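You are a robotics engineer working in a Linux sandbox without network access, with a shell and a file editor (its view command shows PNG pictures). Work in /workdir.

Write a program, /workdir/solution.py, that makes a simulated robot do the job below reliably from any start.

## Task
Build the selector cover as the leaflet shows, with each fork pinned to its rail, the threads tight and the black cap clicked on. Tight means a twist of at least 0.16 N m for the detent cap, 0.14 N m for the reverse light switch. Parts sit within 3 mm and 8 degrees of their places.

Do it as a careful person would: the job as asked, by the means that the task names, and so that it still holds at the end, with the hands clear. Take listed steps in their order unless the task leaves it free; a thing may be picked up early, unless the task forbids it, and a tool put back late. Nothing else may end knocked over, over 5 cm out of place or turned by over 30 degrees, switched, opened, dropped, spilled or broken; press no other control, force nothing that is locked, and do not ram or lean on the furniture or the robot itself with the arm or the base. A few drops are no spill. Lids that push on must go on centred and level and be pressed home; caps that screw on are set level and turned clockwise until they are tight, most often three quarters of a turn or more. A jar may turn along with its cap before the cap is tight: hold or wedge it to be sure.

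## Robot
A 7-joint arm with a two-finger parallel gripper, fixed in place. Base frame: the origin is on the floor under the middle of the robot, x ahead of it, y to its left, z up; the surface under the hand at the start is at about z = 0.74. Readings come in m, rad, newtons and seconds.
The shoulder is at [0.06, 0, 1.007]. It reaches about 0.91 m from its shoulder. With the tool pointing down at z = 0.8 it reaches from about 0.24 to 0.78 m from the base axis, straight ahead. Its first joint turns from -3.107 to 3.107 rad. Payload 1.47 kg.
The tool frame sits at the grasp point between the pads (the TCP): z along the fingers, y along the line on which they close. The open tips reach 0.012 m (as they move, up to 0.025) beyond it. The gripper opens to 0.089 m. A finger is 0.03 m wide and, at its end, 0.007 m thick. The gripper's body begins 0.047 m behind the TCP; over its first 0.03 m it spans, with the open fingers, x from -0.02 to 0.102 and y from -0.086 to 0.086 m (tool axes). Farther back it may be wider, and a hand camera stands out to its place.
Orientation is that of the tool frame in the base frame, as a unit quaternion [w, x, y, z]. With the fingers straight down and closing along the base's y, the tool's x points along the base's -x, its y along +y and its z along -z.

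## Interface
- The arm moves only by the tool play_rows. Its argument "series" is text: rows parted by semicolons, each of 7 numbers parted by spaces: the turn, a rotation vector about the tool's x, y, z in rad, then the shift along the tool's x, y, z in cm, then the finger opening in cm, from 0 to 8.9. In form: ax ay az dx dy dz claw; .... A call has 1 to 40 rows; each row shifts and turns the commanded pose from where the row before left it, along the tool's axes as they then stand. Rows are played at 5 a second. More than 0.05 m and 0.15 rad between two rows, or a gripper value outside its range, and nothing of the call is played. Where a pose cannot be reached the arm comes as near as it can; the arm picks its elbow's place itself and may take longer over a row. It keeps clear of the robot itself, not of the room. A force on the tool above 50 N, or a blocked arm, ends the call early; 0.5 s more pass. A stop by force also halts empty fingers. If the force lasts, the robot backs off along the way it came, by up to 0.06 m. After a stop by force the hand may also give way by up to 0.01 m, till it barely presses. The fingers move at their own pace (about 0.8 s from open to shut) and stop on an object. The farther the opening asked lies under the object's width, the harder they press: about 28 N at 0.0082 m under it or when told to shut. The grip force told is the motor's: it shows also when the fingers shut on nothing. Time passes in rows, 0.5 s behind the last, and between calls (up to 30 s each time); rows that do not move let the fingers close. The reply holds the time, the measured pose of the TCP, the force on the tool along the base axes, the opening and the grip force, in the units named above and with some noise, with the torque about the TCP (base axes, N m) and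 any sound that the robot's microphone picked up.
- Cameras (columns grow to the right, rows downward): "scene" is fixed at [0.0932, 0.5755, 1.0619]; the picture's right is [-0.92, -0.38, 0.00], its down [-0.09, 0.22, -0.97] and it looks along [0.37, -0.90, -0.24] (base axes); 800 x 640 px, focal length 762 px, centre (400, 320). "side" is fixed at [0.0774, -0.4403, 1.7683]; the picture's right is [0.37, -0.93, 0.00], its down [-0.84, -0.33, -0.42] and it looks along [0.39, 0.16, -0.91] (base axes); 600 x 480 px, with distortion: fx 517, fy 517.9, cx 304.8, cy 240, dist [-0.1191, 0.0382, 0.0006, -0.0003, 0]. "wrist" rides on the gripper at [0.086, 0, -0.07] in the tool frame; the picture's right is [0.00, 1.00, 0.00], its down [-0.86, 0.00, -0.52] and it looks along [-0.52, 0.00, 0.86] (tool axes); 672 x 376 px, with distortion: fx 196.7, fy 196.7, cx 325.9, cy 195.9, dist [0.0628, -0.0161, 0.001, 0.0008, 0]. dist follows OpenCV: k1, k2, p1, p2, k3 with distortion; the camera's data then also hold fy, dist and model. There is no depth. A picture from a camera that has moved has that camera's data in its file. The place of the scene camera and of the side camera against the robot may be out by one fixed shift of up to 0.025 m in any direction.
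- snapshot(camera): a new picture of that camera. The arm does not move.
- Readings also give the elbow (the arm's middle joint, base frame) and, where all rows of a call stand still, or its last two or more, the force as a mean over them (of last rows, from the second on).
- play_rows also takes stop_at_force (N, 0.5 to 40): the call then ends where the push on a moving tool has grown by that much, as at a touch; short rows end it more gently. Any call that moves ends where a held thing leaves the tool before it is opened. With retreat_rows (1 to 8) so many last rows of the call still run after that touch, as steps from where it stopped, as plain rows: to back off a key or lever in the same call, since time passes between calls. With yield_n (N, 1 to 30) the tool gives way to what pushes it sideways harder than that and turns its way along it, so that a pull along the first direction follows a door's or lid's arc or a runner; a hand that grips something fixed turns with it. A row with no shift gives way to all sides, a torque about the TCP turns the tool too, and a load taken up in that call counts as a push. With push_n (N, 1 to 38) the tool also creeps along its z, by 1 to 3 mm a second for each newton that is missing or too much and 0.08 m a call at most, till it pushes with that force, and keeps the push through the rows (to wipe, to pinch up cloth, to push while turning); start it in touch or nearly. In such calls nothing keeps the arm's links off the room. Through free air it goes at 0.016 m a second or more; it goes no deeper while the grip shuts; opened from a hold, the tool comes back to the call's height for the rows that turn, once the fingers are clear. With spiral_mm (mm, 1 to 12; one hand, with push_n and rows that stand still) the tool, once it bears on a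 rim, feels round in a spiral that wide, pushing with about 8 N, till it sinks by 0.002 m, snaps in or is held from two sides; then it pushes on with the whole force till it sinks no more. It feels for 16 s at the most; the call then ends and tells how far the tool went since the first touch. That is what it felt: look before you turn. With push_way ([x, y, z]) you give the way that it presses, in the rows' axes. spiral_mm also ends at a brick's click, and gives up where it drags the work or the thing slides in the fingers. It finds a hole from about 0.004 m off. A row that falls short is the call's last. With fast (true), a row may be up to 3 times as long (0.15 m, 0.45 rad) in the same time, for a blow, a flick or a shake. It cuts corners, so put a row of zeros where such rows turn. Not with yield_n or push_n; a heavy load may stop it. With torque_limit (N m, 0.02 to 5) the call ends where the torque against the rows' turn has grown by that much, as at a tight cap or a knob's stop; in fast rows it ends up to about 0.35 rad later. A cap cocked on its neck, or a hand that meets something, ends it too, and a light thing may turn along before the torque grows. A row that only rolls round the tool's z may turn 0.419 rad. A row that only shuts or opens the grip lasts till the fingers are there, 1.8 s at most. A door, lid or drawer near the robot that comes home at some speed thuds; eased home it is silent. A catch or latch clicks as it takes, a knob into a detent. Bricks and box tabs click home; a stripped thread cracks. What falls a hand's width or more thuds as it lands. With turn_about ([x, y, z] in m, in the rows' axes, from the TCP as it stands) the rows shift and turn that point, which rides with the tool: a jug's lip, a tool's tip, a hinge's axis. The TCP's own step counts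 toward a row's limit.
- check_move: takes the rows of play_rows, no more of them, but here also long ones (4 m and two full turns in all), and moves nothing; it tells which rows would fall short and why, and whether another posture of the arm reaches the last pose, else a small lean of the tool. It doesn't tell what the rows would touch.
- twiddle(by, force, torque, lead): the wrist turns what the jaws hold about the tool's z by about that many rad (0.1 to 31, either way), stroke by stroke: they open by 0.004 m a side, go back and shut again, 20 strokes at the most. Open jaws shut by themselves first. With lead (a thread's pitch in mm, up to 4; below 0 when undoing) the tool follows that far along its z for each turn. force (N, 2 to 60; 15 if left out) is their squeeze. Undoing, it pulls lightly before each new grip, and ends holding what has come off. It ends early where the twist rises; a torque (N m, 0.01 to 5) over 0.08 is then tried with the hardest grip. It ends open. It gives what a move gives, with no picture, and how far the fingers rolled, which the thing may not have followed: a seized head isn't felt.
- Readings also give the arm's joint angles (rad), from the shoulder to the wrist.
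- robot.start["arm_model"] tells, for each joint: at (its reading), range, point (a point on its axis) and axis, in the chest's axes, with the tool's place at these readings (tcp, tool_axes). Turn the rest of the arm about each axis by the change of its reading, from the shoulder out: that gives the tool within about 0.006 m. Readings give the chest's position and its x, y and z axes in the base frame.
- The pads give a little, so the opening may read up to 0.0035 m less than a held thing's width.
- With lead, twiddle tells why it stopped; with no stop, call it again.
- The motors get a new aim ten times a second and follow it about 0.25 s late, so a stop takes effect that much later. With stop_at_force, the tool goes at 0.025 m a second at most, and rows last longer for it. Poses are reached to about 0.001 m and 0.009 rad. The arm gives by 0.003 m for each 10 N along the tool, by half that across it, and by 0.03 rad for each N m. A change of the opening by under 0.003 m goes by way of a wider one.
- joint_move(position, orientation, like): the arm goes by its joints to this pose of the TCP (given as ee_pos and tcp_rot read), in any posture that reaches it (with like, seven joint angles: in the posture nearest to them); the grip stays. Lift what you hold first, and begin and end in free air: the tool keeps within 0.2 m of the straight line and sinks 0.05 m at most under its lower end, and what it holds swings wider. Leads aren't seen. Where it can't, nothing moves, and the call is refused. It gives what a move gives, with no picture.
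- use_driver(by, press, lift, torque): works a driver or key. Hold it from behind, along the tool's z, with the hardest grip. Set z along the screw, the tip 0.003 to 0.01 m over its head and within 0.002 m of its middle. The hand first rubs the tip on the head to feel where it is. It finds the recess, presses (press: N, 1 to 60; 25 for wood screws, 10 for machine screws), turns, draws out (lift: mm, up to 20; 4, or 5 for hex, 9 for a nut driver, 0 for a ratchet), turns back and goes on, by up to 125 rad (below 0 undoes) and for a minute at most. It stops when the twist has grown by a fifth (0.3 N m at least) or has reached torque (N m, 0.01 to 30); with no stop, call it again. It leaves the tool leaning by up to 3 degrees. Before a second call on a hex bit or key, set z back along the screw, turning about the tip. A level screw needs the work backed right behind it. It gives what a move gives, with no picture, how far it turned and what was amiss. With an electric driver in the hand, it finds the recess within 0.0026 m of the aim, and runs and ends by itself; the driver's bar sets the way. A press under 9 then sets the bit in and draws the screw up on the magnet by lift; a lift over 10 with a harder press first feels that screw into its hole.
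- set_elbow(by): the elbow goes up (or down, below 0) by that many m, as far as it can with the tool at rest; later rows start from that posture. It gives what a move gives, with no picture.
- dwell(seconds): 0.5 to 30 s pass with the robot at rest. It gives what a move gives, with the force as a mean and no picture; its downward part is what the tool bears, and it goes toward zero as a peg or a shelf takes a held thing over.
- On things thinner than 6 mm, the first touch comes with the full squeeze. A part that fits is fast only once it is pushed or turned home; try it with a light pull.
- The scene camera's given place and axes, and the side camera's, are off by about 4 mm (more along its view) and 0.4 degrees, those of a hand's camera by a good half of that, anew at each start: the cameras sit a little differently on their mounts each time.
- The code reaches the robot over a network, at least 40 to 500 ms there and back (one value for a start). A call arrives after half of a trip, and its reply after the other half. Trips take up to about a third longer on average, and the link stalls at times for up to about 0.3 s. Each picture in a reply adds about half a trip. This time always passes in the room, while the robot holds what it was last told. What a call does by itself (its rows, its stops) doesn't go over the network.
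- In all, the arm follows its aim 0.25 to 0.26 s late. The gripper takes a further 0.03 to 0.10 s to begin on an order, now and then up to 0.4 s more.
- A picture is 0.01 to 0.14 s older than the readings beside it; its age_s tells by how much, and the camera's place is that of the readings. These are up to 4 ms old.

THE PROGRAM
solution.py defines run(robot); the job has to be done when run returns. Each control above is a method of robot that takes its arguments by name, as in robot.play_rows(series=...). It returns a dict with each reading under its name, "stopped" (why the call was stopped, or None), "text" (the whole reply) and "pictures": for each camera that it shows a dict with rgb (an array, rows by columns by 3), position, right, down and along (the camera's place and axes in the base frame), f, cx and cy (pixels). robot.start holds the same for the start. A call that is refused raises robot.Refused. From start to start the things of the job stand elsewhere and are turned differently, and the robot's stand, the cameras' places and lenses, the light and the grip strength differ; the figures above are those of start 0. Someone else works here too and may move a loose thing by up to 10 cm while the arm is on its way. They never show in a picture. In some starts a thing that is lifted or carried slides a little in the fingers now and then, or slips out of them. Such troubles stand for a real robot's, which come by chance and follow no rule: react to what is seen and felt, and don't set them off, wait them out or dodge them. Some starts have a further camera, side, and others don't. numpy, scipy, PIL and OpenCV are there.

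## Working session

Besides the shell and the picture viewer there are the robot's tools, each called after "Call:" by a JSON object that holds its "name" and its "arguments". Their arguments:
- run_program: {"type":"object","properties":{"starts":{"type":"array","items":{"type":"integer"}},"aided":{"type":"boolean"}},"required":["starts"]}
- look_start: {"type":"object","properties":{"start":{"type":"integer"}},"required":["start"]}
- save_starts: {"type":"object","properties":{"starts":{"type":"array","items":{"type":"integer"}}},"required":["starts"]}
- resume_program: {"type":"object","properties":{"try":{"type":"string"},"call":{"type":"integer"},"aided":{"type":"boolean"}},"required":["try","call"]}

Start 0 reads:
t: 0.0
ee_pos: [0.4287, -0.3184, 1.0502]
tcp_rot: [0.0, -0.001, 1.0, 0.0]
force: [0.4, 0.9, 0.3]
wrist_torque: [0.02, 0.01, 0.01]
grip_width: 0.0887
gripper_force: 0.0
joint angles: [-0.66, 0.026, -0.054, 1.773, 0.002, 1.344, 2.428]
elbow: [0.106, -0.04, 1.3]
chest position: [-0.0, 0.0, 1.007]
chest axes: [[1.0, 0.0004, 0.0], [-0.0004, 1.0, 0.0], [0.0, 0.0, 1.0]]
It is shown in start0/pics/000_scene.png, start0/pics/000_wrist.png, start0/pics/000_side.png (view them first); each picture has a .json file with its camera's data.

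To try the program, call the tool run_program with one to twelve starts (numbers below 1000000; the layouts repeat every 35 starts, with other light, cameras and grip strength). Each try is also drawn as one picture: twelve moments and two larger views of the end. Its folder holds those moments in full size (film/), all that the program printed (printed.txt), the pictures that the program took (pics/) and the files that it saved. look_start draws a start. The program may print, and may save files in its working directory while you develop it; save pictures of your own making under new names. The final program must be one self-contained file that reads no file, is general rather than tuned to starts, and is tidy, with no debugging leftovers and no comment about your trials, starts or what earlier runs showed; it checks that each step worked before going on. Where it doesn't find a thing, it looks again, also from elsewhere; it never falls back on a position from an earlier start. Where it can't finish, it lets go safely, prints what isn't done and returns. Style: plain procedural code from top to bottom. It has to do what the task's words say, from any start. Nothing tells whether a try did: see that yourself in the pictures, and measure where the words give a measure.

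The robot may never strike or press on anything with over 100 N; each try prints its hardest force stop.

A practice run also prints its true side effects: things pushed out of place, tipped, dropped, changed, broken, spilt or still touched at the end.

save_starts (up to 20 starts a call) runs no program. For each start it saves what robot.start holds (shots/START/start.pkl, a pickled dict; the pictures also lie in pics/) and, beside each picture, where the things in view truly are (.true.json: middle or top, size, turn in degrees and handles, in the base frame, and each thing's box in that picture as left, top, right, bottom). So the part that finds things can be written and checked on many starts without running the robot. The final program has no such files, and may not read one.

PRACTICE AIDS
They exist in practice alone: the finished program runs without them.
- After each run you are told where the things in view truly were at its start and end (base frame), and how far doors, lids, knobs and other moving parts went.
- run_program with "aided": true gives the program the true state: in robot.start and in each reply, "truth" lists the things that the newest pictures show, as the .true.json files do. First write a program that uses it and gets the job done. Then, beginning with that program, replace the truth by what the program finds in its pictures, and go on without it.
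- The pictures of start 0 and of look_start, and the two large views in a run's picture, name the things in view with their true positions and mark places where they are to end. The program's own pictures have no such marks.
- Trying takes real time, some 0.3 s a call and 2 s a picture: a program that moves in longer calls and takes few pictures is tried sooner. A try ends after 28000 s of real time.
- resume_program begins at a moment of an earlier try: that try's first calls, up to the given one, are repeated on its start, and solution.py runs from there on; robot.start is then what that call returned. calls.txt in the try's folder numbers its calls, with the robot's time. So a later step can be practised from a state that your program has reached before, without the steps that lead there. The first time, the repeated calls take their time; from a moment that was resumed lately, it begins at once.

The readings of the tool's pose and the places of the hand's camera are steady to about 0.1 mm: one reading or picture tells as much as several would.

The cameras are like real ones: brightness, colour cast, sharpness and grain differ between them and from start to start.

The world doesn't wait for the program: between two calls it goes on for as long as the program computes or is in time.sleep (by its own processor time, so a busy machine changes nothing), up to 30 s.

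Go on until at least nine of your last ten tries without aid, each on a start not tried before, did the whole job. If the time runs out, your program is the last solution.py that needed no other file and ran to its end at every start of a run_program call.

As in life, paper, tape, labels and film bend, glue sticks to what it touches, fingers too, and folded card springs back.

```bash
cd /workdir && ls -laR . | head -50 && nproc && free -g && python3 -c "import numpy, scipy, cv2, PIL; print(numpy.__version__, scipy.__version__, cv2.__version__, PIL.__version__)"
```

```text
.:
total 16
drwxr-xr-x  4 agent agent 4096 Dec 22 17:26 .
drwxr-xr-x 22 root  root  4096 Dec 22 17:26 ..
drwxr-xr-x  2 agent agent 4096 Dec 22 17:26 pics
drwxr-xr-x  3 agent agent 4096 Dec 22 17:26 start0

./pics:
total 8
drwxr-xr-x 2 agent agent 4096 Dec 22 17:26 .
drwxr-xr-x 4 agent agent 4096 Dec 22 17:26 ..

./start0:
total 12
drwxr-xr-x 3 agent agent 4096 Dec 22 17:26 .
drwxr-xr-x 4 agent agent 4096 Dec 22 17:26 ..
drwxr-xr-x 2 agent agent 4096 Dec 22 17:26 pics

./start0/pics:
total 1420
drwxr-xr-x 2 agent agent   4096 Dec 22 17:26 .
drwxr-xr-x 3 agent agent   4096 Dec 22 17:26 ..
-rw-r--r-- 1 agent agent    199 Jan  1  1970 000_scene.json
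-rw-r--r-- 1 agent agent 677255 Jan  1  1970 000_scene.png
-rw-r--r-- 1 agent agent    278 Jan  1  1970 000_side.json
-rw-r--r-- 1 agent agent 401111 Jan  1  1970 000_side.png
-rw-r--r-- 1 agent agent    274 Jan  1  1970 000_wrist.json
-rw-r--r-- 1 agent agent 349850 Jan  1  1970 000_wrist.png
2
               total        used        free      shared  buff/cache   available
Mem:               3           0           3           0           0           3
Swap:              0           0           0
2.3.5 1.16.1 4.12.0 12.3.0
```

View /workdir/start0/pics/000_scene.png

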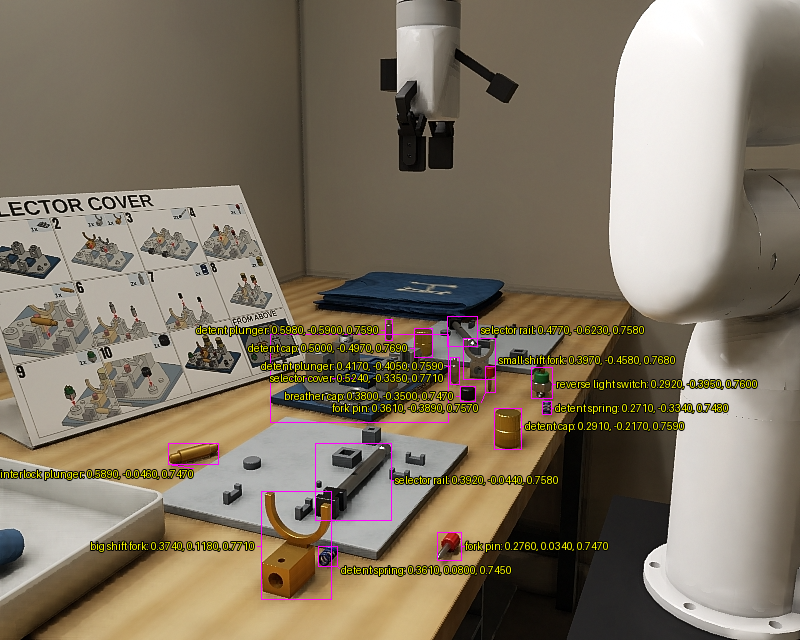

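View /workdir/start0/pics/000_wrist.png

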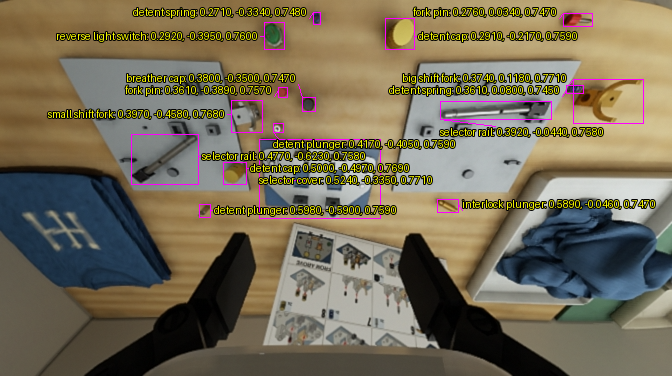

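View /workdir/start0/pics/000_side.png

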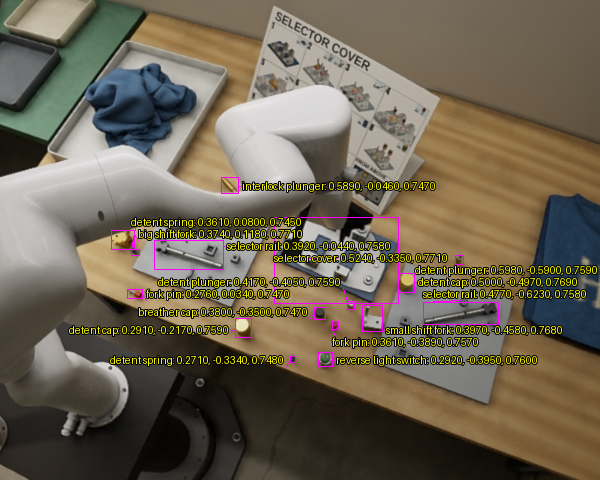

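Call:
{"name": "save_starts", "arguments": {"starts": [0,1,2,3,4,5,6,7,8,9,10,11,12,13,14,15,16,17,18,19]}}

```text
shots/0: start.pkl, pics/000_scene.true.json, pics/000_wrist.true.json, pics/000_side.true.json
shots/1: start.pkl, pics/000_scene.true.json, pics/000_wrist.true.json, pics/000_side.true.json
shots/2: start.pkl, pics/000_scene.true.json, pics/000_wrist.true.json, pics/000_side.true.json
shots/3: start.pkl, pics/000_scene.true.json, pics/000_wrist.true.json, pics/000_side.true.json
shots/4: start.pkl, pics/000_scene.true.json, pics/000_wrist.true.json, pics/000_side.true.json
shots/5: start.pkl, pics/000_scene.true.json, pics/000_wrist.true.json, pics/000_side.true.json
shots/6: start.pkl, pics/000_scene.true.json, pics/000_wrist.true.json, pics/000_side.true.json
shots/7: start.pkl, pics/000_scene.true.json, pics/000_wrist.true.json, pics/000_side.true.json
shots/8: start.pkl, pics/000_scene.true.json, pics/000_wrist.true.json, pics/000_side.true.json
shots/9: start.pkl, pics/000_scene.true.json, pics/000_wrist.true.json, pics/000_side.true.json
shots/10: start.pkl, pics/000_scene.true.json, pics/000_wrist.true.json, pics/000_side.true.json
shots/11: start.pkl, pics/000_scene.true.json, pics/000_wrist.true.json, pics/000_side.true.json
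shots/12: start.pkl, pics/000_scene.true.json, pics/000_wrist.true.json, pics/000_side.true.json
shots/13: start.pkl, pics/000_scene.true.json, pics/000_wrist.true.json, pics/000_side.true.json
shots/14: start.pkl, pics/000_scene.true.json, pics/000_wrist.true.json, pics/000_side.true.json
shots/15: start.pkl, pics/000_scene.true.json, pics/000_wrist.true.json, pics/000_side.true.json
shots/16: start.pkl, pics/000_scene.true.json, pics/000_wrist.true.json, pics/000_side.true.json
shots/17: start.pkl, pics/000_scene.true.json, pics/000_wrist.true.json, pics/000_side.true.json
shots/18: start.pkl, pics/000_scene.true.json, pics/000_wrist.true.json, pics/000_side.true.json
shots/19: start.pkl, pics/000_scene.true.json, pics/000_wrist.true.json, pics/000_side.true.json
```

```bash
cd /workdir && cat start0/pics/*.json; ls -R shots | head -40; pip list 2>/dev/null | head -100; which gcc g++ cc
```

```text
{"position": [0.0932, 0.5755, 1.0619], "right": [-0.9236, -0.3833, 0.0], "down": [-0.0903, 0.2175, -0.9719], "along": [0.3725, -0.8977, -0.2355], "f": 762.1, "cx": 400.0, "cy": 320.0, "age_s": 0.105}{"position": [0.0774, -0.4403, 1.7683], "right": [0.3696, -0.9292, 0.0], "down": [-0.8416, -0.3348, -0.4238], "along": [0.3938, 0.1566, -0.9058], "f": 517.0, "cx": 304.8, "cy": 240.0, "fy": 517.9, "dist": [-0.1191, 0.0382, 0.0006, -0.0003, 0], "model": "radial", "age_s": 0.082}{"position": [0.3432, -0.3185, 1.1205], "right": [-0.0003, 1.0, -0.0011], "down": [0.8545, 0.0008, 0.5193], "along": [0.5193, -0.0008, -0.8545], "f": 196.7, "cx": 325.9, "cy": 195.9, "fy": 196.7, "dist": [0.0628, -0.0161, 0.001, 0.0008, 0], "model": "radial", "age_s": 0.03}shots:
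0
1
10
11
12
13
14
15
16
17
18
19
2
3
4
5
6
7
8
9

shots/0:
pics
start.pkl

shots/0/pics:
000_scene.json
000_scene.png
000_scene.true.json
000_side.json
000_side.png
000_side.true.json
000_wrist.json
000_wrist.png
000_wrist.true.json

shots/1:
pics
start.pklwhich: no gcc in (/usr/local/sbin:/usr/local/bin:/usr/sbin:/usr/bin:/sbin:/bin)
which: no g++ in (/usr/local/sbin:/usr/local/bin:/usr/sbin:/usr/bin:/sbin:/bin)
which: no cc in (/usr/local/sbin:/usr/local/bin:/usr/sbin:/usr/bin:/sbin:/bin)
```

Call:
{"name": "save_starts", "arguments": {"starts": [20,21,22,23,24,25,26,27,28,29,30,31,32,33,34]}}

```text
shots/20: start.pkl, pics/000_scene.true.json, pics/000_wrist.true.json, pics/000_side.true.json
shots/21: start.pkl, pics/000_scene.true.json, pics/000_wrist.true.json, pics/000_side.true.json
shots/22: start.pkl, pics/000_scene.true.json, pics/000_wrist.true.json, pics/000_side.true.json
shots/23: start.pkl, pics/000_scene.true.json, pics/000_wrist.true.json, pics/000_side.true.json
shots/24: start.pkl, pics/000_scene.true.json, pics/000_wrist.true.json, pics/000_side.true.json
shots/25: start.pkl, pics/000_scene.true.json, pics/000_wrist.true.json, pics/000_side.true.json
shots/26: start.pkl, pics/000_scene.true.json, pics/000_wrist.true.json, pics/000_side.true.json
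shots/27: start.pkl, pics/000_scene.true.json, pics/000_wrist.true.json, pics/000_side.true.json
shots/28: start.pkl, pics/000_scene.true.json, pics/000_wrist.true.json, pics/000_side.true.json
shots/29: start.pkl, pics/000_scene.true.json, pics/000_wrist.true.json, pics/000_side.true.json
shots/30: start.pkl, pics/000_scene.true.json, pics/000_wrist.true.json, pics/000_side.true.json
shots/31: start.pkl, pics/000_scene.true.json, pics/000_wrist.true.json, pics/000_side.true.json
shots/32: start.pkl, pics/000_scene.true.json, pics/000_wrist.true.json, pics/000_side.true.json
shots/33: start.pkl, pics/000_scene.true.json, pics/000_wrist.true.json, pics/000_side.true.json
shots/34: start.pkl, pics/000_scene.true.json, pics/000_wrist.true.json, pics/000_side.true.json
```

```bash
cd /workdir && python3 -c "
import pickle, json
s=pickle.load(open('shots/0/start.pkl','rb'))
for k,v in s.items():
    if k=='pictures':
        for c,p in v.items(): print(c,{a:(b if a!='rgb' else b.shape) for a,b in p.items()})
    else: print(k,':',v)
t=json.load(open('shots/0/pics/000_scene.true.json'))
print(type(t))
for x in (t if isinstance(t,list) else t.items()): print(x)
"; python3 -m pip list 2>/dev/null; python3 --version
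```

```text
stopped : None
text : t: 0.0
ee_pos: [0.4287, -0.3184, 1.0502]
tcp_rot: [0.0, -0.001, 1.0, 0.0]
force: [0.4, 0.9, 0.3]
wrist_torque: [0.02, 0.01, 0.01]
grip_width: 0.0887
gripper_force: 0.0
joint angles: [-0.66, 0.026, -0.054, 1.773, 0.002, 1.344, 2.428]
elbow: [0.106, -0.04, 1.3]
chest position: [-0.0, 0.0, 1.007]
chest axes: [[1.0, 0.0004, 0.0], [-0.0004, 1.0, 0.0], [0.0, 0.0, 1.0]]
t : 0.0
ee_pos : [0.4287, -0.3184, 1.0502]
tcp_rot : [0.0, -0.001, 1.0, 0.0]
force : [0.4, 0.9, 0.3]
wrist_torque : [0.02, 0.01, 0.01]
grip_width : 0.0887
gripper_force : 0.0
joint angles : [-0.66, 0.026, -0.054, 1.773, 0.002, 1.344, 2.428]
elbow : [0.106, -0.04, 1.3]
chest position : [-0.0, 0.0, 1.007]
chest axes : [[1.0, 0.0004, 0.0], [-0.0004, 1.0, 0.0], [0.0, 0.0, 1.0]]
scene {'position': array([0.0932, 0.5755, 1.0619]), 'right': array([-0.9236, -0.3833,  0.    ]), 'down': array([-0.0903,  0.2175, -0.9719]), 'along': array([ 0.3725, -0.8977, -0.2355]), 'f': 762.1, 'cx': 400.0, 'cy': 320.0, 'age_s': 0.105, 'rgb': (640, 800, 3)}
wrist {'position': array([ 0.3432, -0.3185,  1.1205]), 'right': array([-3.0e-04,  1.0e+00, -1.1e-03]), 'down': array([8.545e-01, 8.000e-04, 5.193e-01]), 'along': array([ 5.193e-01, -8.000e-04, -8.545e-01]), 'f': 196.7, 'cx': 325.9, 'cy': 195.9, 'fy': 196.7, 'dist': array([ 0.0628, -0.0161,  0.001 ,  0.0008,  0.    ]), 'model': 'radial', 'age_s': 0.03, 'rgb': (376, 672, 3)}
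side {'position': array([ 0.0774, -0.4403,  1.7683]), 'right': array([ 0.3696, -0.9292,  0.    ]), 'down': array([-0.8416, -0.3348, -0.4238]), 'along': array([ 0.3938,  0.1566, -0.9058]), 'f': 517.0, 'cx': 304.8, 'cy': 240.0, 'fy': 517.9, 'dist': array([-0.1191,  0.0382,  0.0006, -0.0003,  0.    ]), 'model': 'radial', 'age_s': 0.082, 'rgb': (480, 600, 3)}
arm_model : {'at': [-0.66026, 0.02548, -0.05323, 1.77256, 0.00157, 1.34321, 2.42723], 'range': [[-3.05433, 3.05433], [-2.02458, 2.05949], [-3.05433, 3.05433], [-0.05236, 3.15905], [-3.05433, 3.05433], [-1.65806, 3.10669], [-3.05433, 3.05433]], 'point': [[0.06, 0.0, 0.0], [0.06, 0.0, 0.0], [0.0659, -0.0046, 0.2929], [0.1056, -0.0389, 0.2916], [0.3711, -0.2687, 0.2899], [0.3711, -0.2687, 0.2899], [0.4286, -0.3185, 0.1929]], 'axis': [[0.0, 0.0, 1.0], [0.6133, 0.7899, 0.0], [0.0201, -0.0156, 0.9997], [0.6545, 0.7561, -0.0014], [0.7365, -0.6379, -0.2253], [0.6547, 0.7559, 0.0002], [0.0004, -0.0001, -1.0]], 'slides': [False, False, False, False, False, False, False], 'tcp': [0.4286, -0.3185, 0.0431], 'tool_axes': [[-1.0, -0.0005, -0.0004], [-0.0005, 1.0, -0.0001], [0.0004, -0.0001, -1.0]]}
<class 'dict'>
('time_s', 0.0)
('things', [{'name': 'selector cover', 'centre': [0.524, -0.335, 0.771], 'size': [0.23, 0.15, 0.062], 'yaw': -94.0, 'tilt': 0, 'foot_top_z': [0.74, 0.802], 'box': [270, 334, 448, 422]}, {'name': 'big shift fork', 'centre': [0.374, 0.118, 0.771], 'size': [0.056, 0.038, 0.063], 'yaw': 179.0, 'tilt': 0, 'foot_top_z': [0.74, 0.803], 'box': [261, 491, 331, 599]}, {'name': 'selector rail', 'centre': [0.392, -0.044, 0.758], 'size': [0.02, 0.155, 0.018], 'yaw': -177.0, 'tilt': 1, 'foot_top_z': [0.747, 0.769], 'box': [315, 443, 391, 520]}, {'name': 'fork pin', 'centre': [0.276, 0.034, 0.747], 'size': [0.013, 0.013, 0.035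], 'yaw': -2.0, 'tilt': 90, 'foot_top_z': [0.739, 0.754], 'box': [437, 532, 461, 560]}, {'name': 'detent plunger', 'centre': [0.417, -0.405, 0.759], 'size': [0.012, 0.012, 0.038], 'yaw': -94.0, 'tilt': 0, 'foot_top_z': [0.74, 0.777], 'box': [450, 357, 459, 384]}, {'name': 'detent spring', 'centre': [0.361, 0.08, 0.745], 'size': [0.011, 0.011, 0.016], 'yaw': -180.0, 'tilt': 90, 'foot_top_z': [0.738, 0.753], 'box': [318, 546, 337, 566]}, {'name': 'small shift fork', 'centre': [0.397, -0.458, 0.768], 'size': [0.044, 0.038, 0.057], 'yaw': 12.0, 'tilt': 0, 'foot_top_z': [0.74, 0.797], 'box': [463, 338, 495, 379]}, {'name': 'selector rail', 'centre': [0.477, -0.623, 0.758], 'size': [0.02, 0.155, 0.018], 'yaw': 32.0, 'tilt': 1, 'foot_top_z': [0.747, 0.769], 'box': [447, 316, 477, 346]}, {'name': 'fork pin', 'centre': [0.361, -0.389, 0.757], 'size': [0.013, 0.013, 0.035], 'yaw': -102.0, 'tilt': 0, 'foot_top_z': [0.74, 0.775], 'box': [485, 366, 495, 392]}, {'name': 'detent plunger', 'centre': [0.598, -0.59, 0.759], 'size': [0.012, 0.012, 0.038], 'yaw': -85.0, 'tilt': 0, 'foot_top_z': [0.74, 0.777], 'box': [385, 319, 392, 340]}, {'name': 'detent spring', 'centre': [0.271, -0.334, 0.748], 'size': [0.011, 0.011, 0.016], 'yaw': 165.0, 'tilt': 0, 'foot_top_z': [0.74, 0.756], 'box': [542, 401, 551, 414]}, {'name': 'interlock plunger', 'centre': [0.589, -0.046, 0.747], 'size': [0.054, 0.014, 0.014], 'yaw': 62.0, 'tilt': 0, 'foot_top_z': [0.74, 0.754], 'box': [168, 443, 218, 464]}, {'name': 'detent cap', 'centre': [0.291, -0.217, 0.759], 'size': [0.029, 0.029, 0.038], 'yaw': -177.0, 'tilt': 0, 'foot_top_z': [0.74, 0.778], 'box': [494, 408, 521, 449]}, {'name': 'detent cap', 'centre': [0.5, -0.497, 0.769], 'size': [0.029, 0.029, 0.038], 'yaw': -38.0, 'tilt': 0, 'foot_top_z': [0.75, 0.788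], 'box': [414, 328, 432, 357]}, {'name': 'reverse light switch', 'centre': [0.292, -0.395, 0.76], 'size': [0.028, 0.024, 0.04], 'yaw': 119.0, 'tilt': 0, 'foot_top_z': [0.74, 0.78], 'box': [531, 367, 552, 398]}, {'name': 'breather cap', 'centre': [0.38, -0.35, 0.747], 'size': [0.02, 0.02, 0.015], 'yaw': 86.0, 'tilt': 0, 'foot_top_z': [0.74, 0.755], 'box': [460, 386, 475, 401]}])
Python 3.13.15
```

Call:
{"name": "look_start", "arguments": {"start": 1}}

```text
t: 0.0
ee_pos: [0.4611, 0.0392, 0.9926]
tcp_rot: [0.0, 0.001, 1.0, 0.0]
force: [-0.6, -0.3, -0.7]
wrist_torque: [0.0, -0.02, 0.0]
grip_width: 0.0886
gripper_force: 0.0
joint angles: [1.55, -0.789, -1.126, 2.166, -0.703, 1.428, -2.447]
elbow: [0.1017, -0.1938, 1.2304]
chest position: [-0.0001, 0.0001, 1.0071]
chest axes: [[1.0, 0.0, 0.0], [0.0, 1.0, 0.0], [0.0, 0.0, 1.0]]
pictures: runs/003_start1/pics/000_scene.png, runs/003_start1/pics/000_wrist.png, runs/003_start1/pics/000_side.png
```

View /workdir/runs/003_start1/pics/000_scene.png

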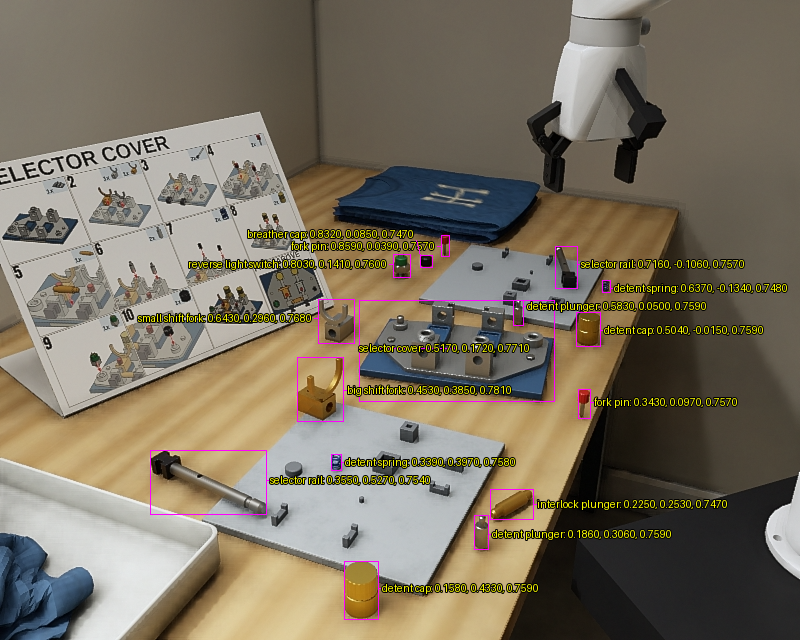

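```bash
cd /workdir && mkdir -p tmp && cat > tools_montage.py <<'EOF'
import sys, cv2, numpy as np
def montage(files, cols, out, scale=1.0, labels=None):
    ims=[cv2.imread(f) if isinstance(f,str) else f for f in files]
    h=max(i.shape[0] for i in ims); w=max(i.shape[1] for i in ims)
    rows=(len(ims)+cols-1)//cols
    M=np.zeros((rows*h,cols*w,3),np.uint8)
    for k,i in enumerate(ims):
        i=i.copy()
        cv2.putText(i,str(labels[k]) if labels else str(k),(3,14),cv2.FONT_HERSHEY_SIMPLEX,0.5,(0,255,255),1)
        M[(k//cols)*h:(k//cols)*h+i.shape[0],(k%cols)*w:(k%cols)*w+i.shape[1]]=i
    if scale!=1: M=cv2.resize(M,None,fx=scale,fy=scale,interpolation=cv2.INTER_AREA if scale<1 else cv2.INTER_CUBIC)
    cv2.imwrite(out,M)
EOF
python3 -c "
from tools_montage import *
montage([f'shots/{i}/pics/000_wrist.png' for i in range(12)],3,'tmp/m1.png')
montage([f'shots/{i}/pics/000_scene.png' for i in range(12)],4,'tmp/m2.png',0.6)
"
```

```text
(no output)
```

View /workdir/tmp/m1.png

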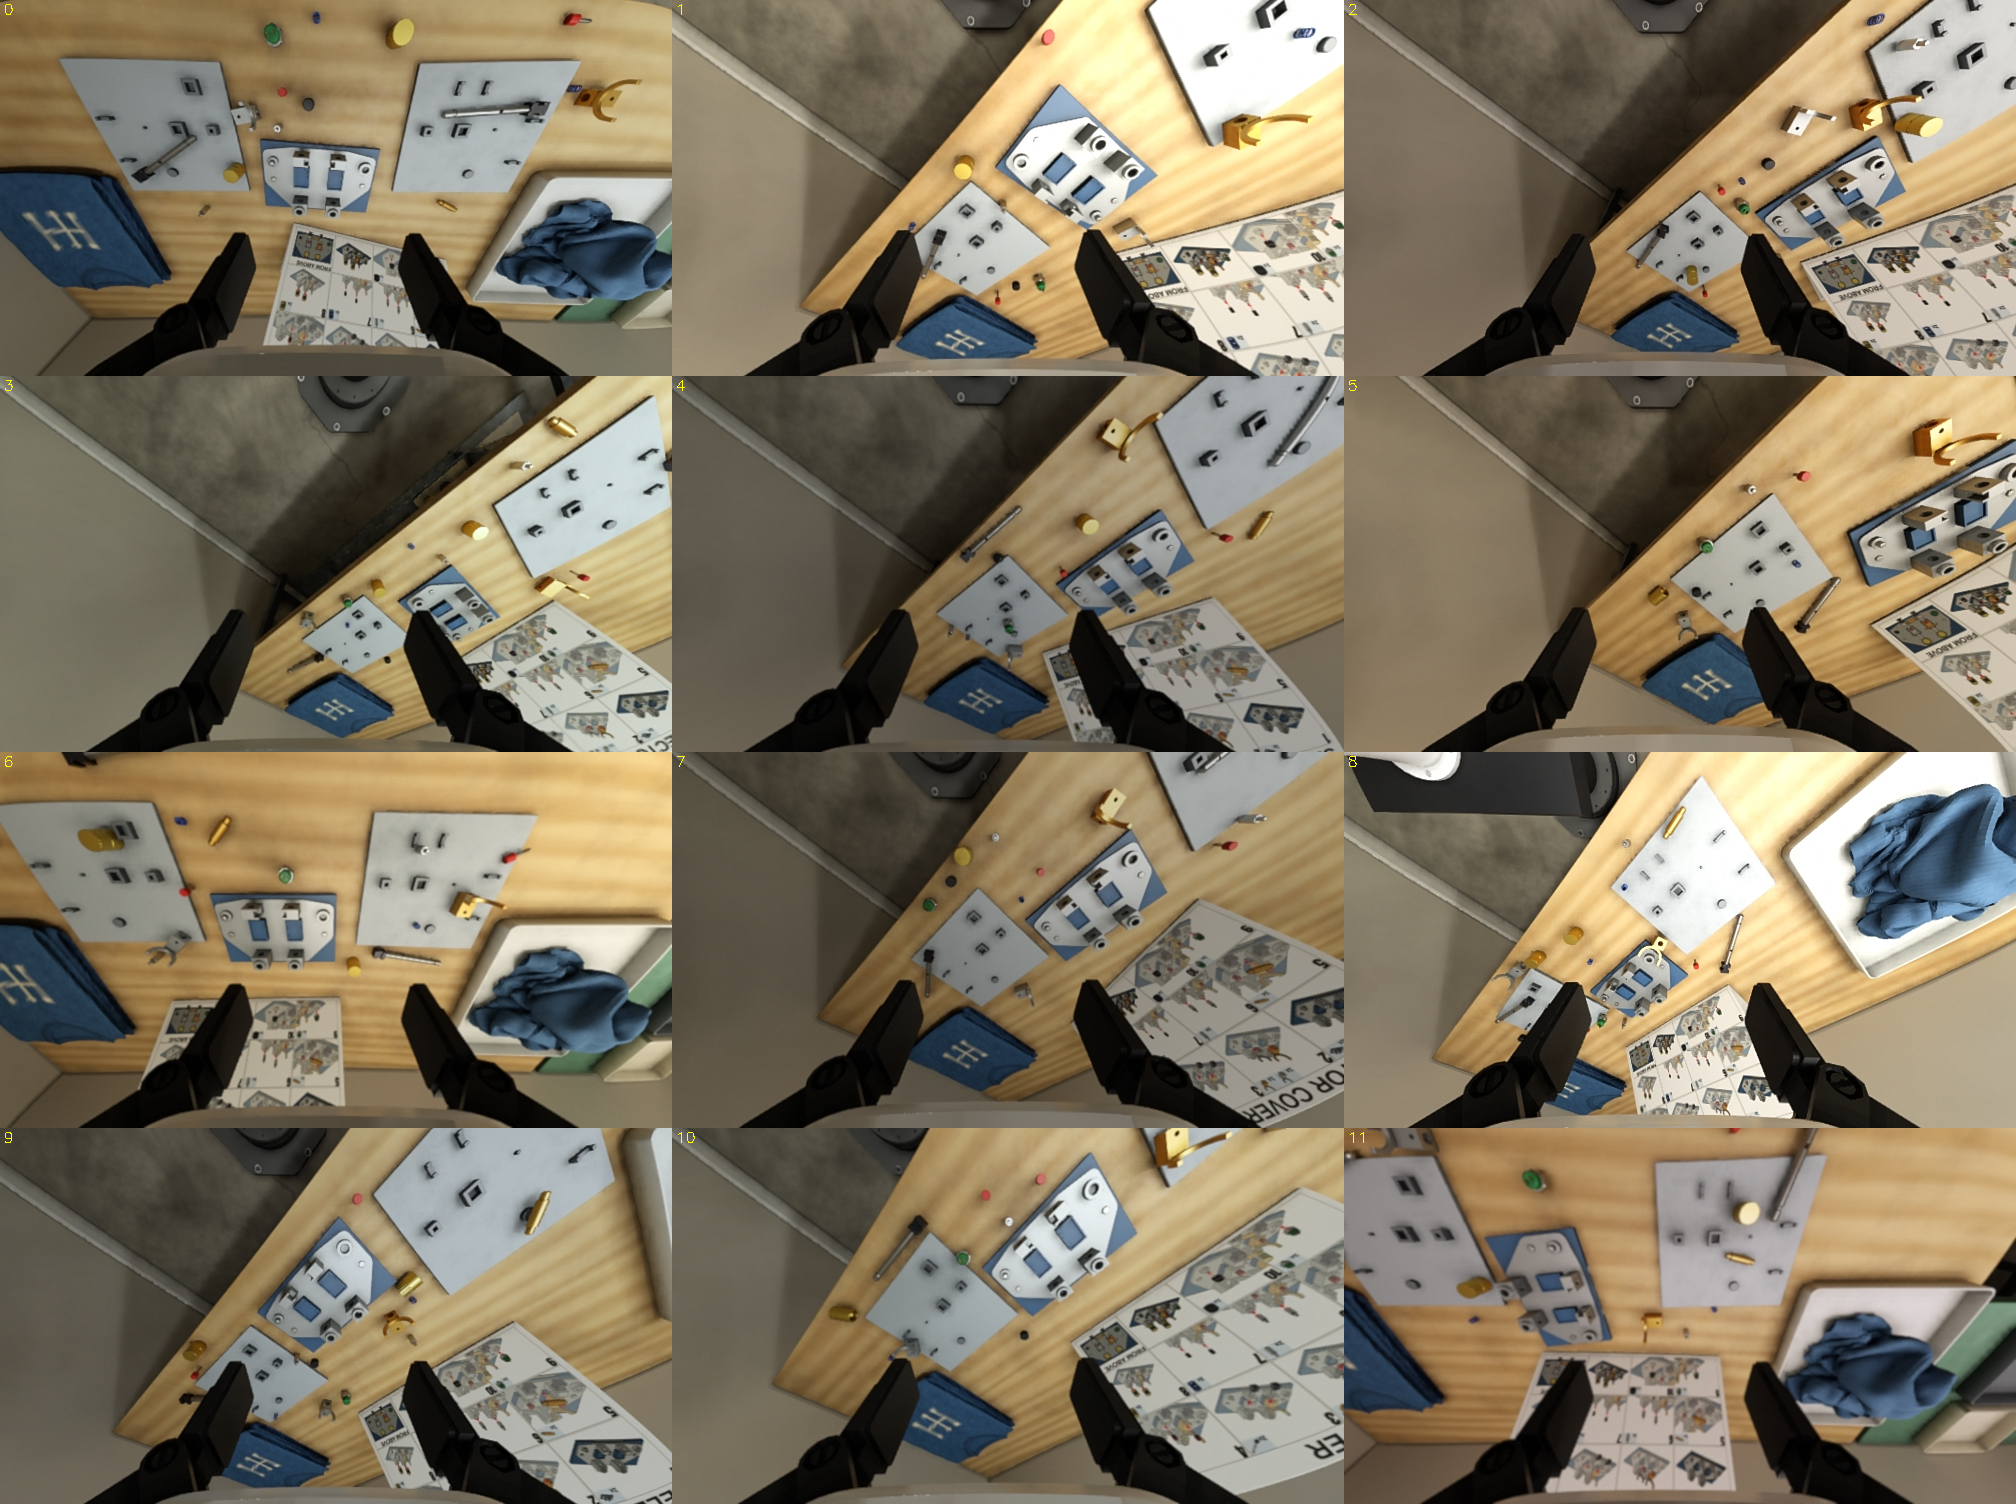

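View /workdir/tmp/m2.png

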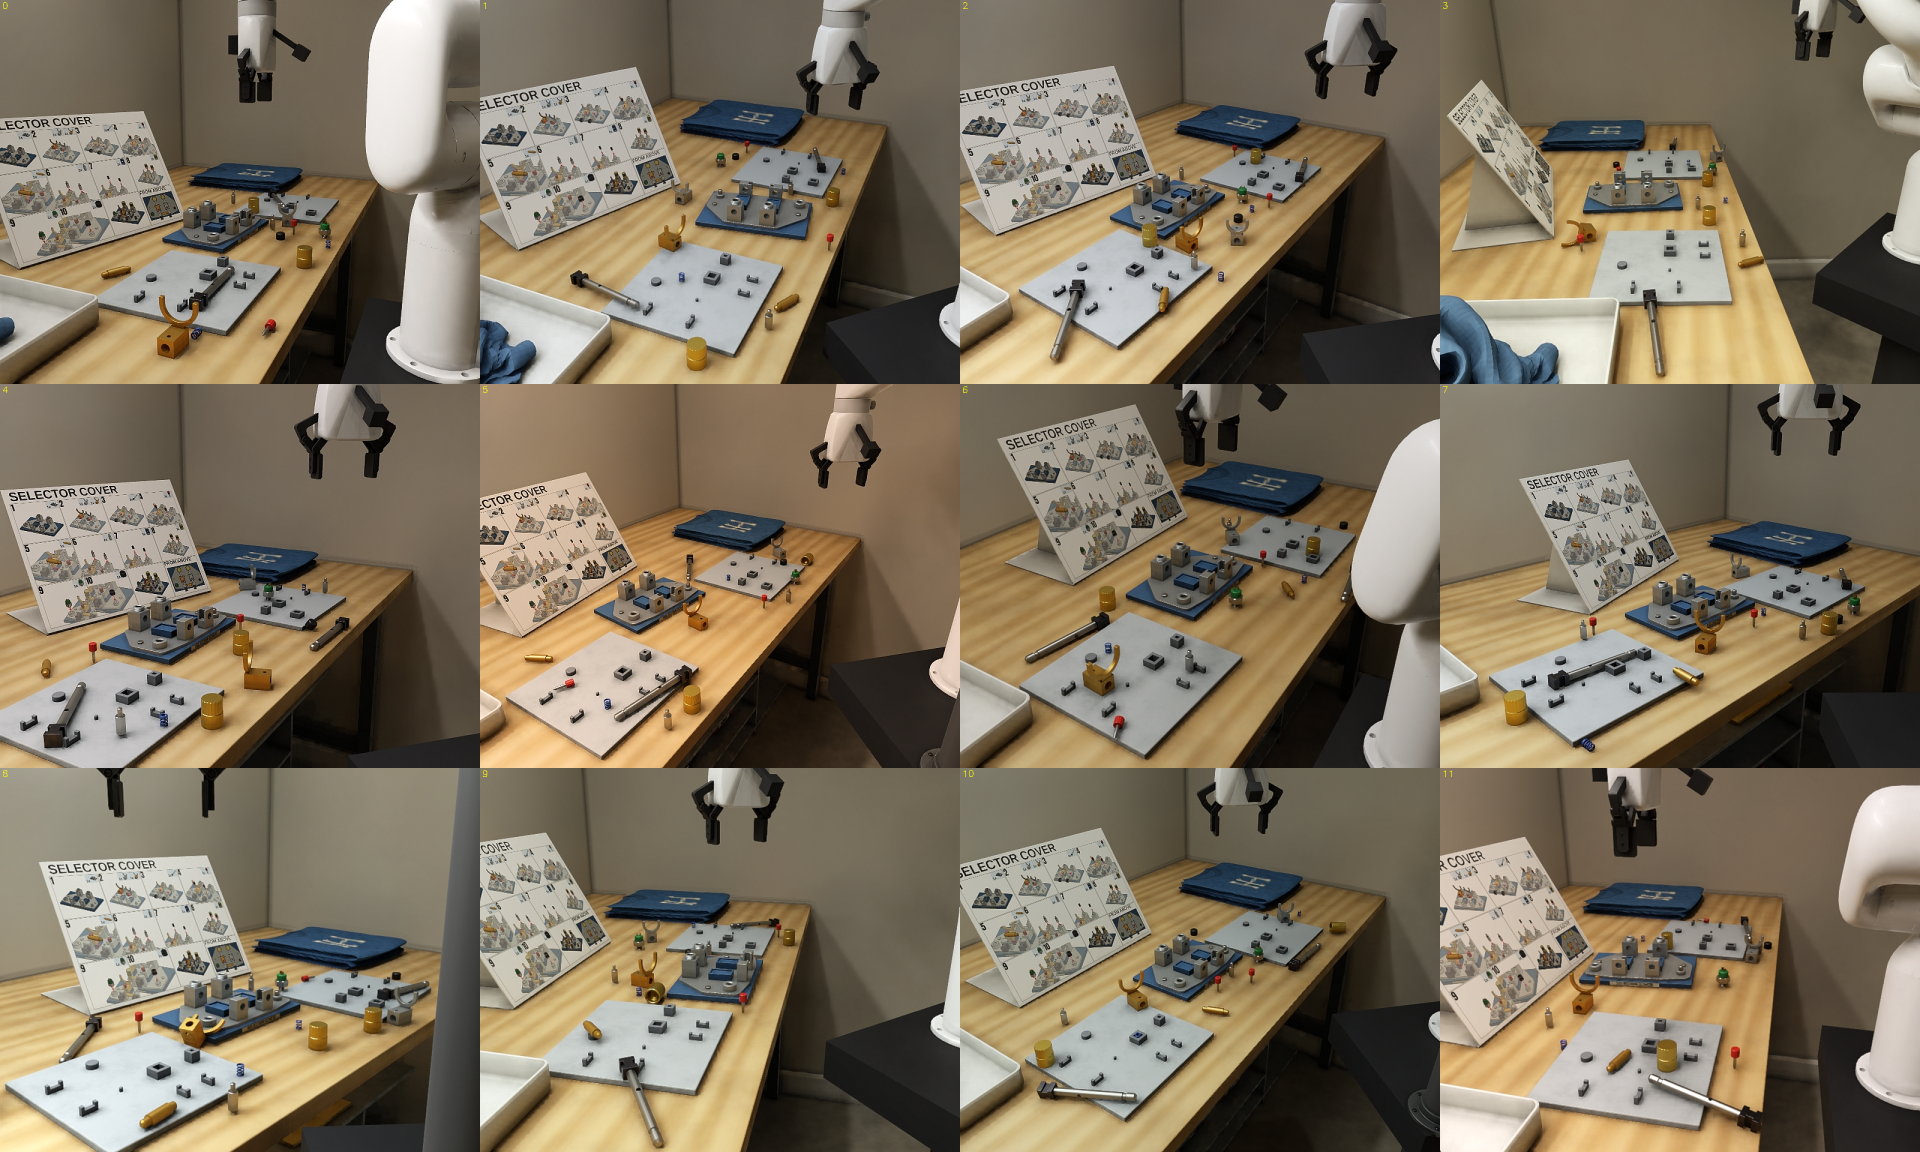

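```bash
cd /workdir && cat > tools_truth.py <<'EOF'
import json, glob, numpy as np
def truth(i):
    out=[]
    for c in ('scene','wrist','side'):
        try: t=json.load(open(f'shots/{i}/pics/000_{c}.true.json'))['things']
        except FileNotFoundError: continue
        for x in t:
            if not any(y['name']==x['name'] and np.allclose(y['centre'],x['centre'],atol=2e-3) for y in out): out.append(x)
    return out
EOF
python3 -c "
from tools_truth import *
import pickle, collections
by=collections.defaultdict(list)
keys=set()
for i in range(35):
    T=truth(i)
    s=pickle.load(open(f'shots/{i}/start.pkl','rb'))
    c=[x for x in T if x['name']=='selector cover'][0]
    print(i,len(T),s['ee_pos'],s['chest position'],'cover',c['centre'],c['yaw'],c['foot_top_z'], 'az %.0f r %.2f'%(np.degrees(np.arctan2(c['centre'][1],c['centre'][0]-.06)),np.hypot(c['centre'][1],c['centre'][0]-.06)), list(s['pictures']))
    for x in T:
        keys|=set(x)
        by[x['name']].append((i,x['tilt'],round(x['foot_top_z'][0]-c['foot_top_z'][0],3),np.hypot(x['centre'][1],x['centre'][0]-.06)))
print(keys)
for k,v in by.items():
    print(k,len(v),'r range %.2f %.2f'%(min(a[3] for a in v),max(a[3] for a in v)),' '.join(f'{a[0]}:{a[1]}' for a in v if a[1]>2))
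"

```

```text
0 16 [0.4287, -0.3184, 1.0502] [-0.0, 0.0, 1.007] cover [0.524, -0.335, 0.771] -94.0 [0.74, 0.802] az -36 r 0.57 ['scene', 'wrist', 'side']
1 16 [0.4611, 0.0392, 0.9926] [-0.0001, 0.0001, 1.0071] cover [0.517, 0.172, 0.771] 54.0 [0.74, 0.802] az 21 r 0.49 ['scene', 'wrist', 'side']
2 16 [0.4613, 0.0356, 1.0251] [-0.0, 0.0001, 1.007] cover [0.599, 0.354, 0.771] -45.0 [0.74, 0.802] az 33 r 0.64 ['scene', 'wrist', 'side']
3 16 [0.3776, -0.1031, 1.0817] [-0.0001, -0.0001, 1.0068] cover [0.648, 0.217, 0.771] 48.0 [0.74, 0.802] az 20 r 0.63 ['scene', 'wrist', 'side']
4 16 [0.4694, 0.0852, 1.0509] [0.0001, 0.0001, 1.0071] cover [0.611, 0.355, 0.771] -44.0 [0.74, 0.802] az 33 r 0.66 ['scene', 'wrist', 'side']
5 16 [0.4575, 0.0682, 1.0255] [-0.0, 0.0001, 1.007] cover [0.486, 0.525, 0.771] -51.0 [0.74, 0.802] az 51 r 0.68 ['scene', 'wrist', 'side']
6 16 [0.4354, -0.1334, 1.0399] [-0.0, -0.0, 1.007] cover [0.528, -0.23, 0.771] -90.0 [0.74, 0.802] az -26 r 0.52 ['scene', 'wrist', 'side']
7 16 [0.414, 0.2069, 1.0719] [-0.0, -0.0, 1.007] cover [0.471, 0.4, 0.771] -45.0 [0.74, 0.802] az 44 r 0.57 ['scene', 'wrist', 'side']
8 16 [0.2617, 0.367, 1.0882] [0.0001, -0.0001, 1.007] cover [0.536, 0.281, 0.771] -45.0 [0.74, 0.802] az 31 r 0.55 ['scene', 'wrist', 'side']
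9 16 [0.4062, 0.2215, 1.0295] [0.0001, -0.0001, 1.007] cover [0.473, 0.216, 0.771] -44.0 [0.74, 0.802] az 28 r 0.47 ['scene', 'wrist', 'side']
10 16 [0.4001, 0.3535, 1.0577] [-0.0, -0.0001, 1.0072] cover [0.392, 0.461, 0.771] -45.0 [0.74, 0.802] az 54 r 0.57 ['scene', 'wrist', 'side']
11 16 [0.4599, -0.0558, 1.0467] [-0.0, 0.0, 1.0073] cover [0.532, -0.275, 0.771] -173.0 [0.74, 0.802] az -30 r 0.55 ['scene', 'wrist', 'side']
12 16 [0.4295, 0.3171, 1.0664] [0.0, -0.0001, 1.0069] cover [0.534, 0.224, 0.771] -139.0 [0.74, 0.802] az 25 r 0.52 ['scene', 'wrist', 'side']
13 16 [0.4522, -0.0992, 1.0001] [-0.0001, 0.0001, 1.0068] cover [0.571, 0.317, 0.771] -45.0 [0.74, 0.802] az 32 r 0.60 ['scene', 'wrist', 'side']
14 16 [0.374, 0.1163, 1.0856] [0.0001, 0.0001, 1.0069] cover [0.434, 0.439, 0.771] -128.0 [0.74, 0.802] az 50 r 0.58 ['scene', 'wrist', 'side']
15 16 [0.402, 0.3516, 1.0903] [0.0, 0.0001, 1.007] cover [0.28, 0.528, 0.771] 0.0 [0.74, 0.802] az 67 r 0.57 ['scene', 'wrist', 'side']
16 16 [0.46, 0.0523, 0.9875] [0.0, 0.0, 1.007] cover [0.505, 0.31, 0.771] -47.0 [0.74, 0.802] az 35 r 0.54 ['scene', 'wrist', 'side']
17 16 [0.2821, 0.3007, 1.0035] [-0.0, 0.0001, 1.0069] cover [0.325, 0.434, 0.771] 63.0 [0.74, 0.802] az 59 r 0.51 ['scene', 'wrist', 'side']
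18 16 [0.1175, 0.4431, 1.0521] [0.0003, 0.0, 1.0072] cover [0.567, 0.28, 0.771] -108.0 [0.74, 0.802] az 29 r 0.58 ['scene', 'wrist', 'side']
19 16 [0.2595, 0.3418, 1.0206] [-0.0, 0.0, 1.0072] cover [0.605, 0.283, 0.771] -47.0 [0.74, 0.802] az 27 r 0.61 ['scene', 'wrist', 'side']
20 16 [0.3952, 0.3589, 1.0454] [0.0001, -0.0, 1.0069] cover [0.456, 0.439, 0.771] -42.0 [0.74, 0.802] az 48 r 0.59 ['scene', 'wrist', 'side']
21 16 [0.4466, 0.2776, 1.0327] [-0.0001, -0.0, 1.0069] cover [0.346, 0.524, 0.771] 42.0 [0.74, 0.802] az 61 r 0.60 ['scene', 'wrist', 'side']
22 16 [0.283, -0.4243, 1.0731] [-0.0001, 0.0002, 1.0072] cover [0.465, -0.129, 0.771] 50.0 [0.74, 0.802] az -18 r 0.43 ['scene', 'wrist', 'side']
23 16 [0.4379, -0.1508, 1.0215] [0.0002, -0.0, 1.0072] cover [0.45, 0.008, 0.771] -160.0 [0.74, 0.802] az 1 r 0.39 ['scene', 'wrist', 'side']
24 16 [0.3773, -0.1041, 1.0645] [-0.0002, 0.0001, 1.007] cover [0.424, -0.219, 0.771] -1.0 [0.74, 0.802] az -31 r 0.42 ['scene', 'wrist', 'side']
25 16 [0.4612, 0.0369, 0.9984] [-0.0001, -0.0001, 1.0069] cover [0.591, 0.347, 0.771] -136.0 [0.74, 0.802] az 33 r 0.63 ['scene', 'wrist', 'side']
26 16 [0.3531, 0.1947, 1.0933] [-0.0001, 0.0, 1.0068] cover [0.541, 0.299, 0.771] -135.0 [0.74, 0.802] az 32 r 0.57 ['scene', 'wrist', 'side']
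27 16 [-0.0371, 0.4328, 1.077] [-0.0001, 0.0001, 1.0069] cover [0.273, 0.506, 0.771] -11.0 [0.74, 0.802] az 67 r 0.55 ['scene', 'wrist', 'side']
28 16 [0.4605, 0.0441, 1.0043] [-0.0001, 0.0001, 1.0071] cover [0.689, 0.216, 0.771] -130.0 [0.74, 0.802] az 19 r 0.67 ['scene', 'wrist', 'side']
29 16 [0.4556, 0.0817, 1.0163] [-0.0001, -0.0001, 1.007] cover [0.526, 0.349, 0.771] -44.0 [0.74, 0.802] az 37 r 0.58 ['scene', 'wrist', 'side']
30 16 [0.4088, 0.2812, 1.0954] [-0.0001, -0.0, 1.0069] cover [0.557, 0.184, 0.771] -131.0 [0.74, 0.802] az 20 r 0.53 ['scene', 'wrist', 'side']
31 16 [0.4321, 0.1138, 1.0306] [0.0, -0.0, 1.0069] cover [0.571, 0.314, 0.771] -53.0 [0.74, 0.802] az 32 r 0.60 ['scene', 'wrist', 'side']
32 16 [0.2598, 0.3319, 1.0527] [-0.0001, 0.0001, 1.0068] cover [0.607, 0.352, 0.771] -45.0 [0.74, 0.802] az 33 r 0.65 ['scene', 'wrist', 'side']
33 16 [0.0901, 0.3624, 1.0] [-0.0, -0.0001, 1.0071] cover [0.535, 0.345, 0.771] 121.0 [0.74, 0.802] az 36 r 0.59 ['scene', 'wrist', 'side']
34 16 [0.3603, -0.3856, 1.0283] [-0.0001, -0.0, 1.007] cover [0.528, -0.18, 0.771] -90.0 [0.74, 0.802] az -21 r 0.50 ['scene', 'wrist', 'side']
{'yaw', 'name', 'centre', 'tilt', 'box', 'foot_top_z', 'size'}
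selector cover 35 r range 0.39 0.68 
big shift fork 35 r range 0.26 0.74 3:72 8:65 13:64 14:72 16:72 26:20
selector rail 70 r range 0.29 0.84 1:4 2:4 3:5 3:5 6:90 7:4 9:6 9:90 10:83 10:90 11:5 12:6 13:90 14:90 16:5 17:6 19:6 19:6 20:6 21:6 22:6 22:5 23:6 25:6 25:90 26:3 26:90 27:3 29:90 30:5 31:90 33:6
fork pin 70 r range 0.22 0.83 0:90 5:90 6:90 8:90 11:90 12:90 13:90 13:50 14:90 16:90 19:90 20:90 21:90 22:90 22:90 24:90 29:90 31:90 32:90 33:90 33:90
detent plunger 70 r range 0.27 0.80 15:90
detent spring 70 r range 0.22 0.83 0:90 7:90 19:90 29:90 34:90
small shift fork 35 r range 0.36 0.81 17:20 28:19
interlock plunger 35 r range 0.30 0.80 28:51 32:166
detent cap 70 r range 0.26 0.83 5:91 9:91 10:91 16:91 17:91 19:91 22:91 24:91 29:91 34:91
reverse light switch 35 r range 0.23 0.86 13:90 15:90 26:90
breather cap 35 r range 0.37 0.81 4:36 12:180 14:35 15:35 30:180
```

```bash
cd /workdir && python3 -c "
from tools_montage import *
montage([f'shots/{i}/pics/000_scene.png' for i in range(12,35)],5,'tmp/m2.png',0.5)
im=cv2.imread('shots/4/pics/000_scene.png')[150:430,0:360]
cv2.imwrite('tmp/a.png',cv2.resize(im,None,fx=4,fy=4,interpolation=cv2.INTER_CUBIC))
"
```

```text
(no output)
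```

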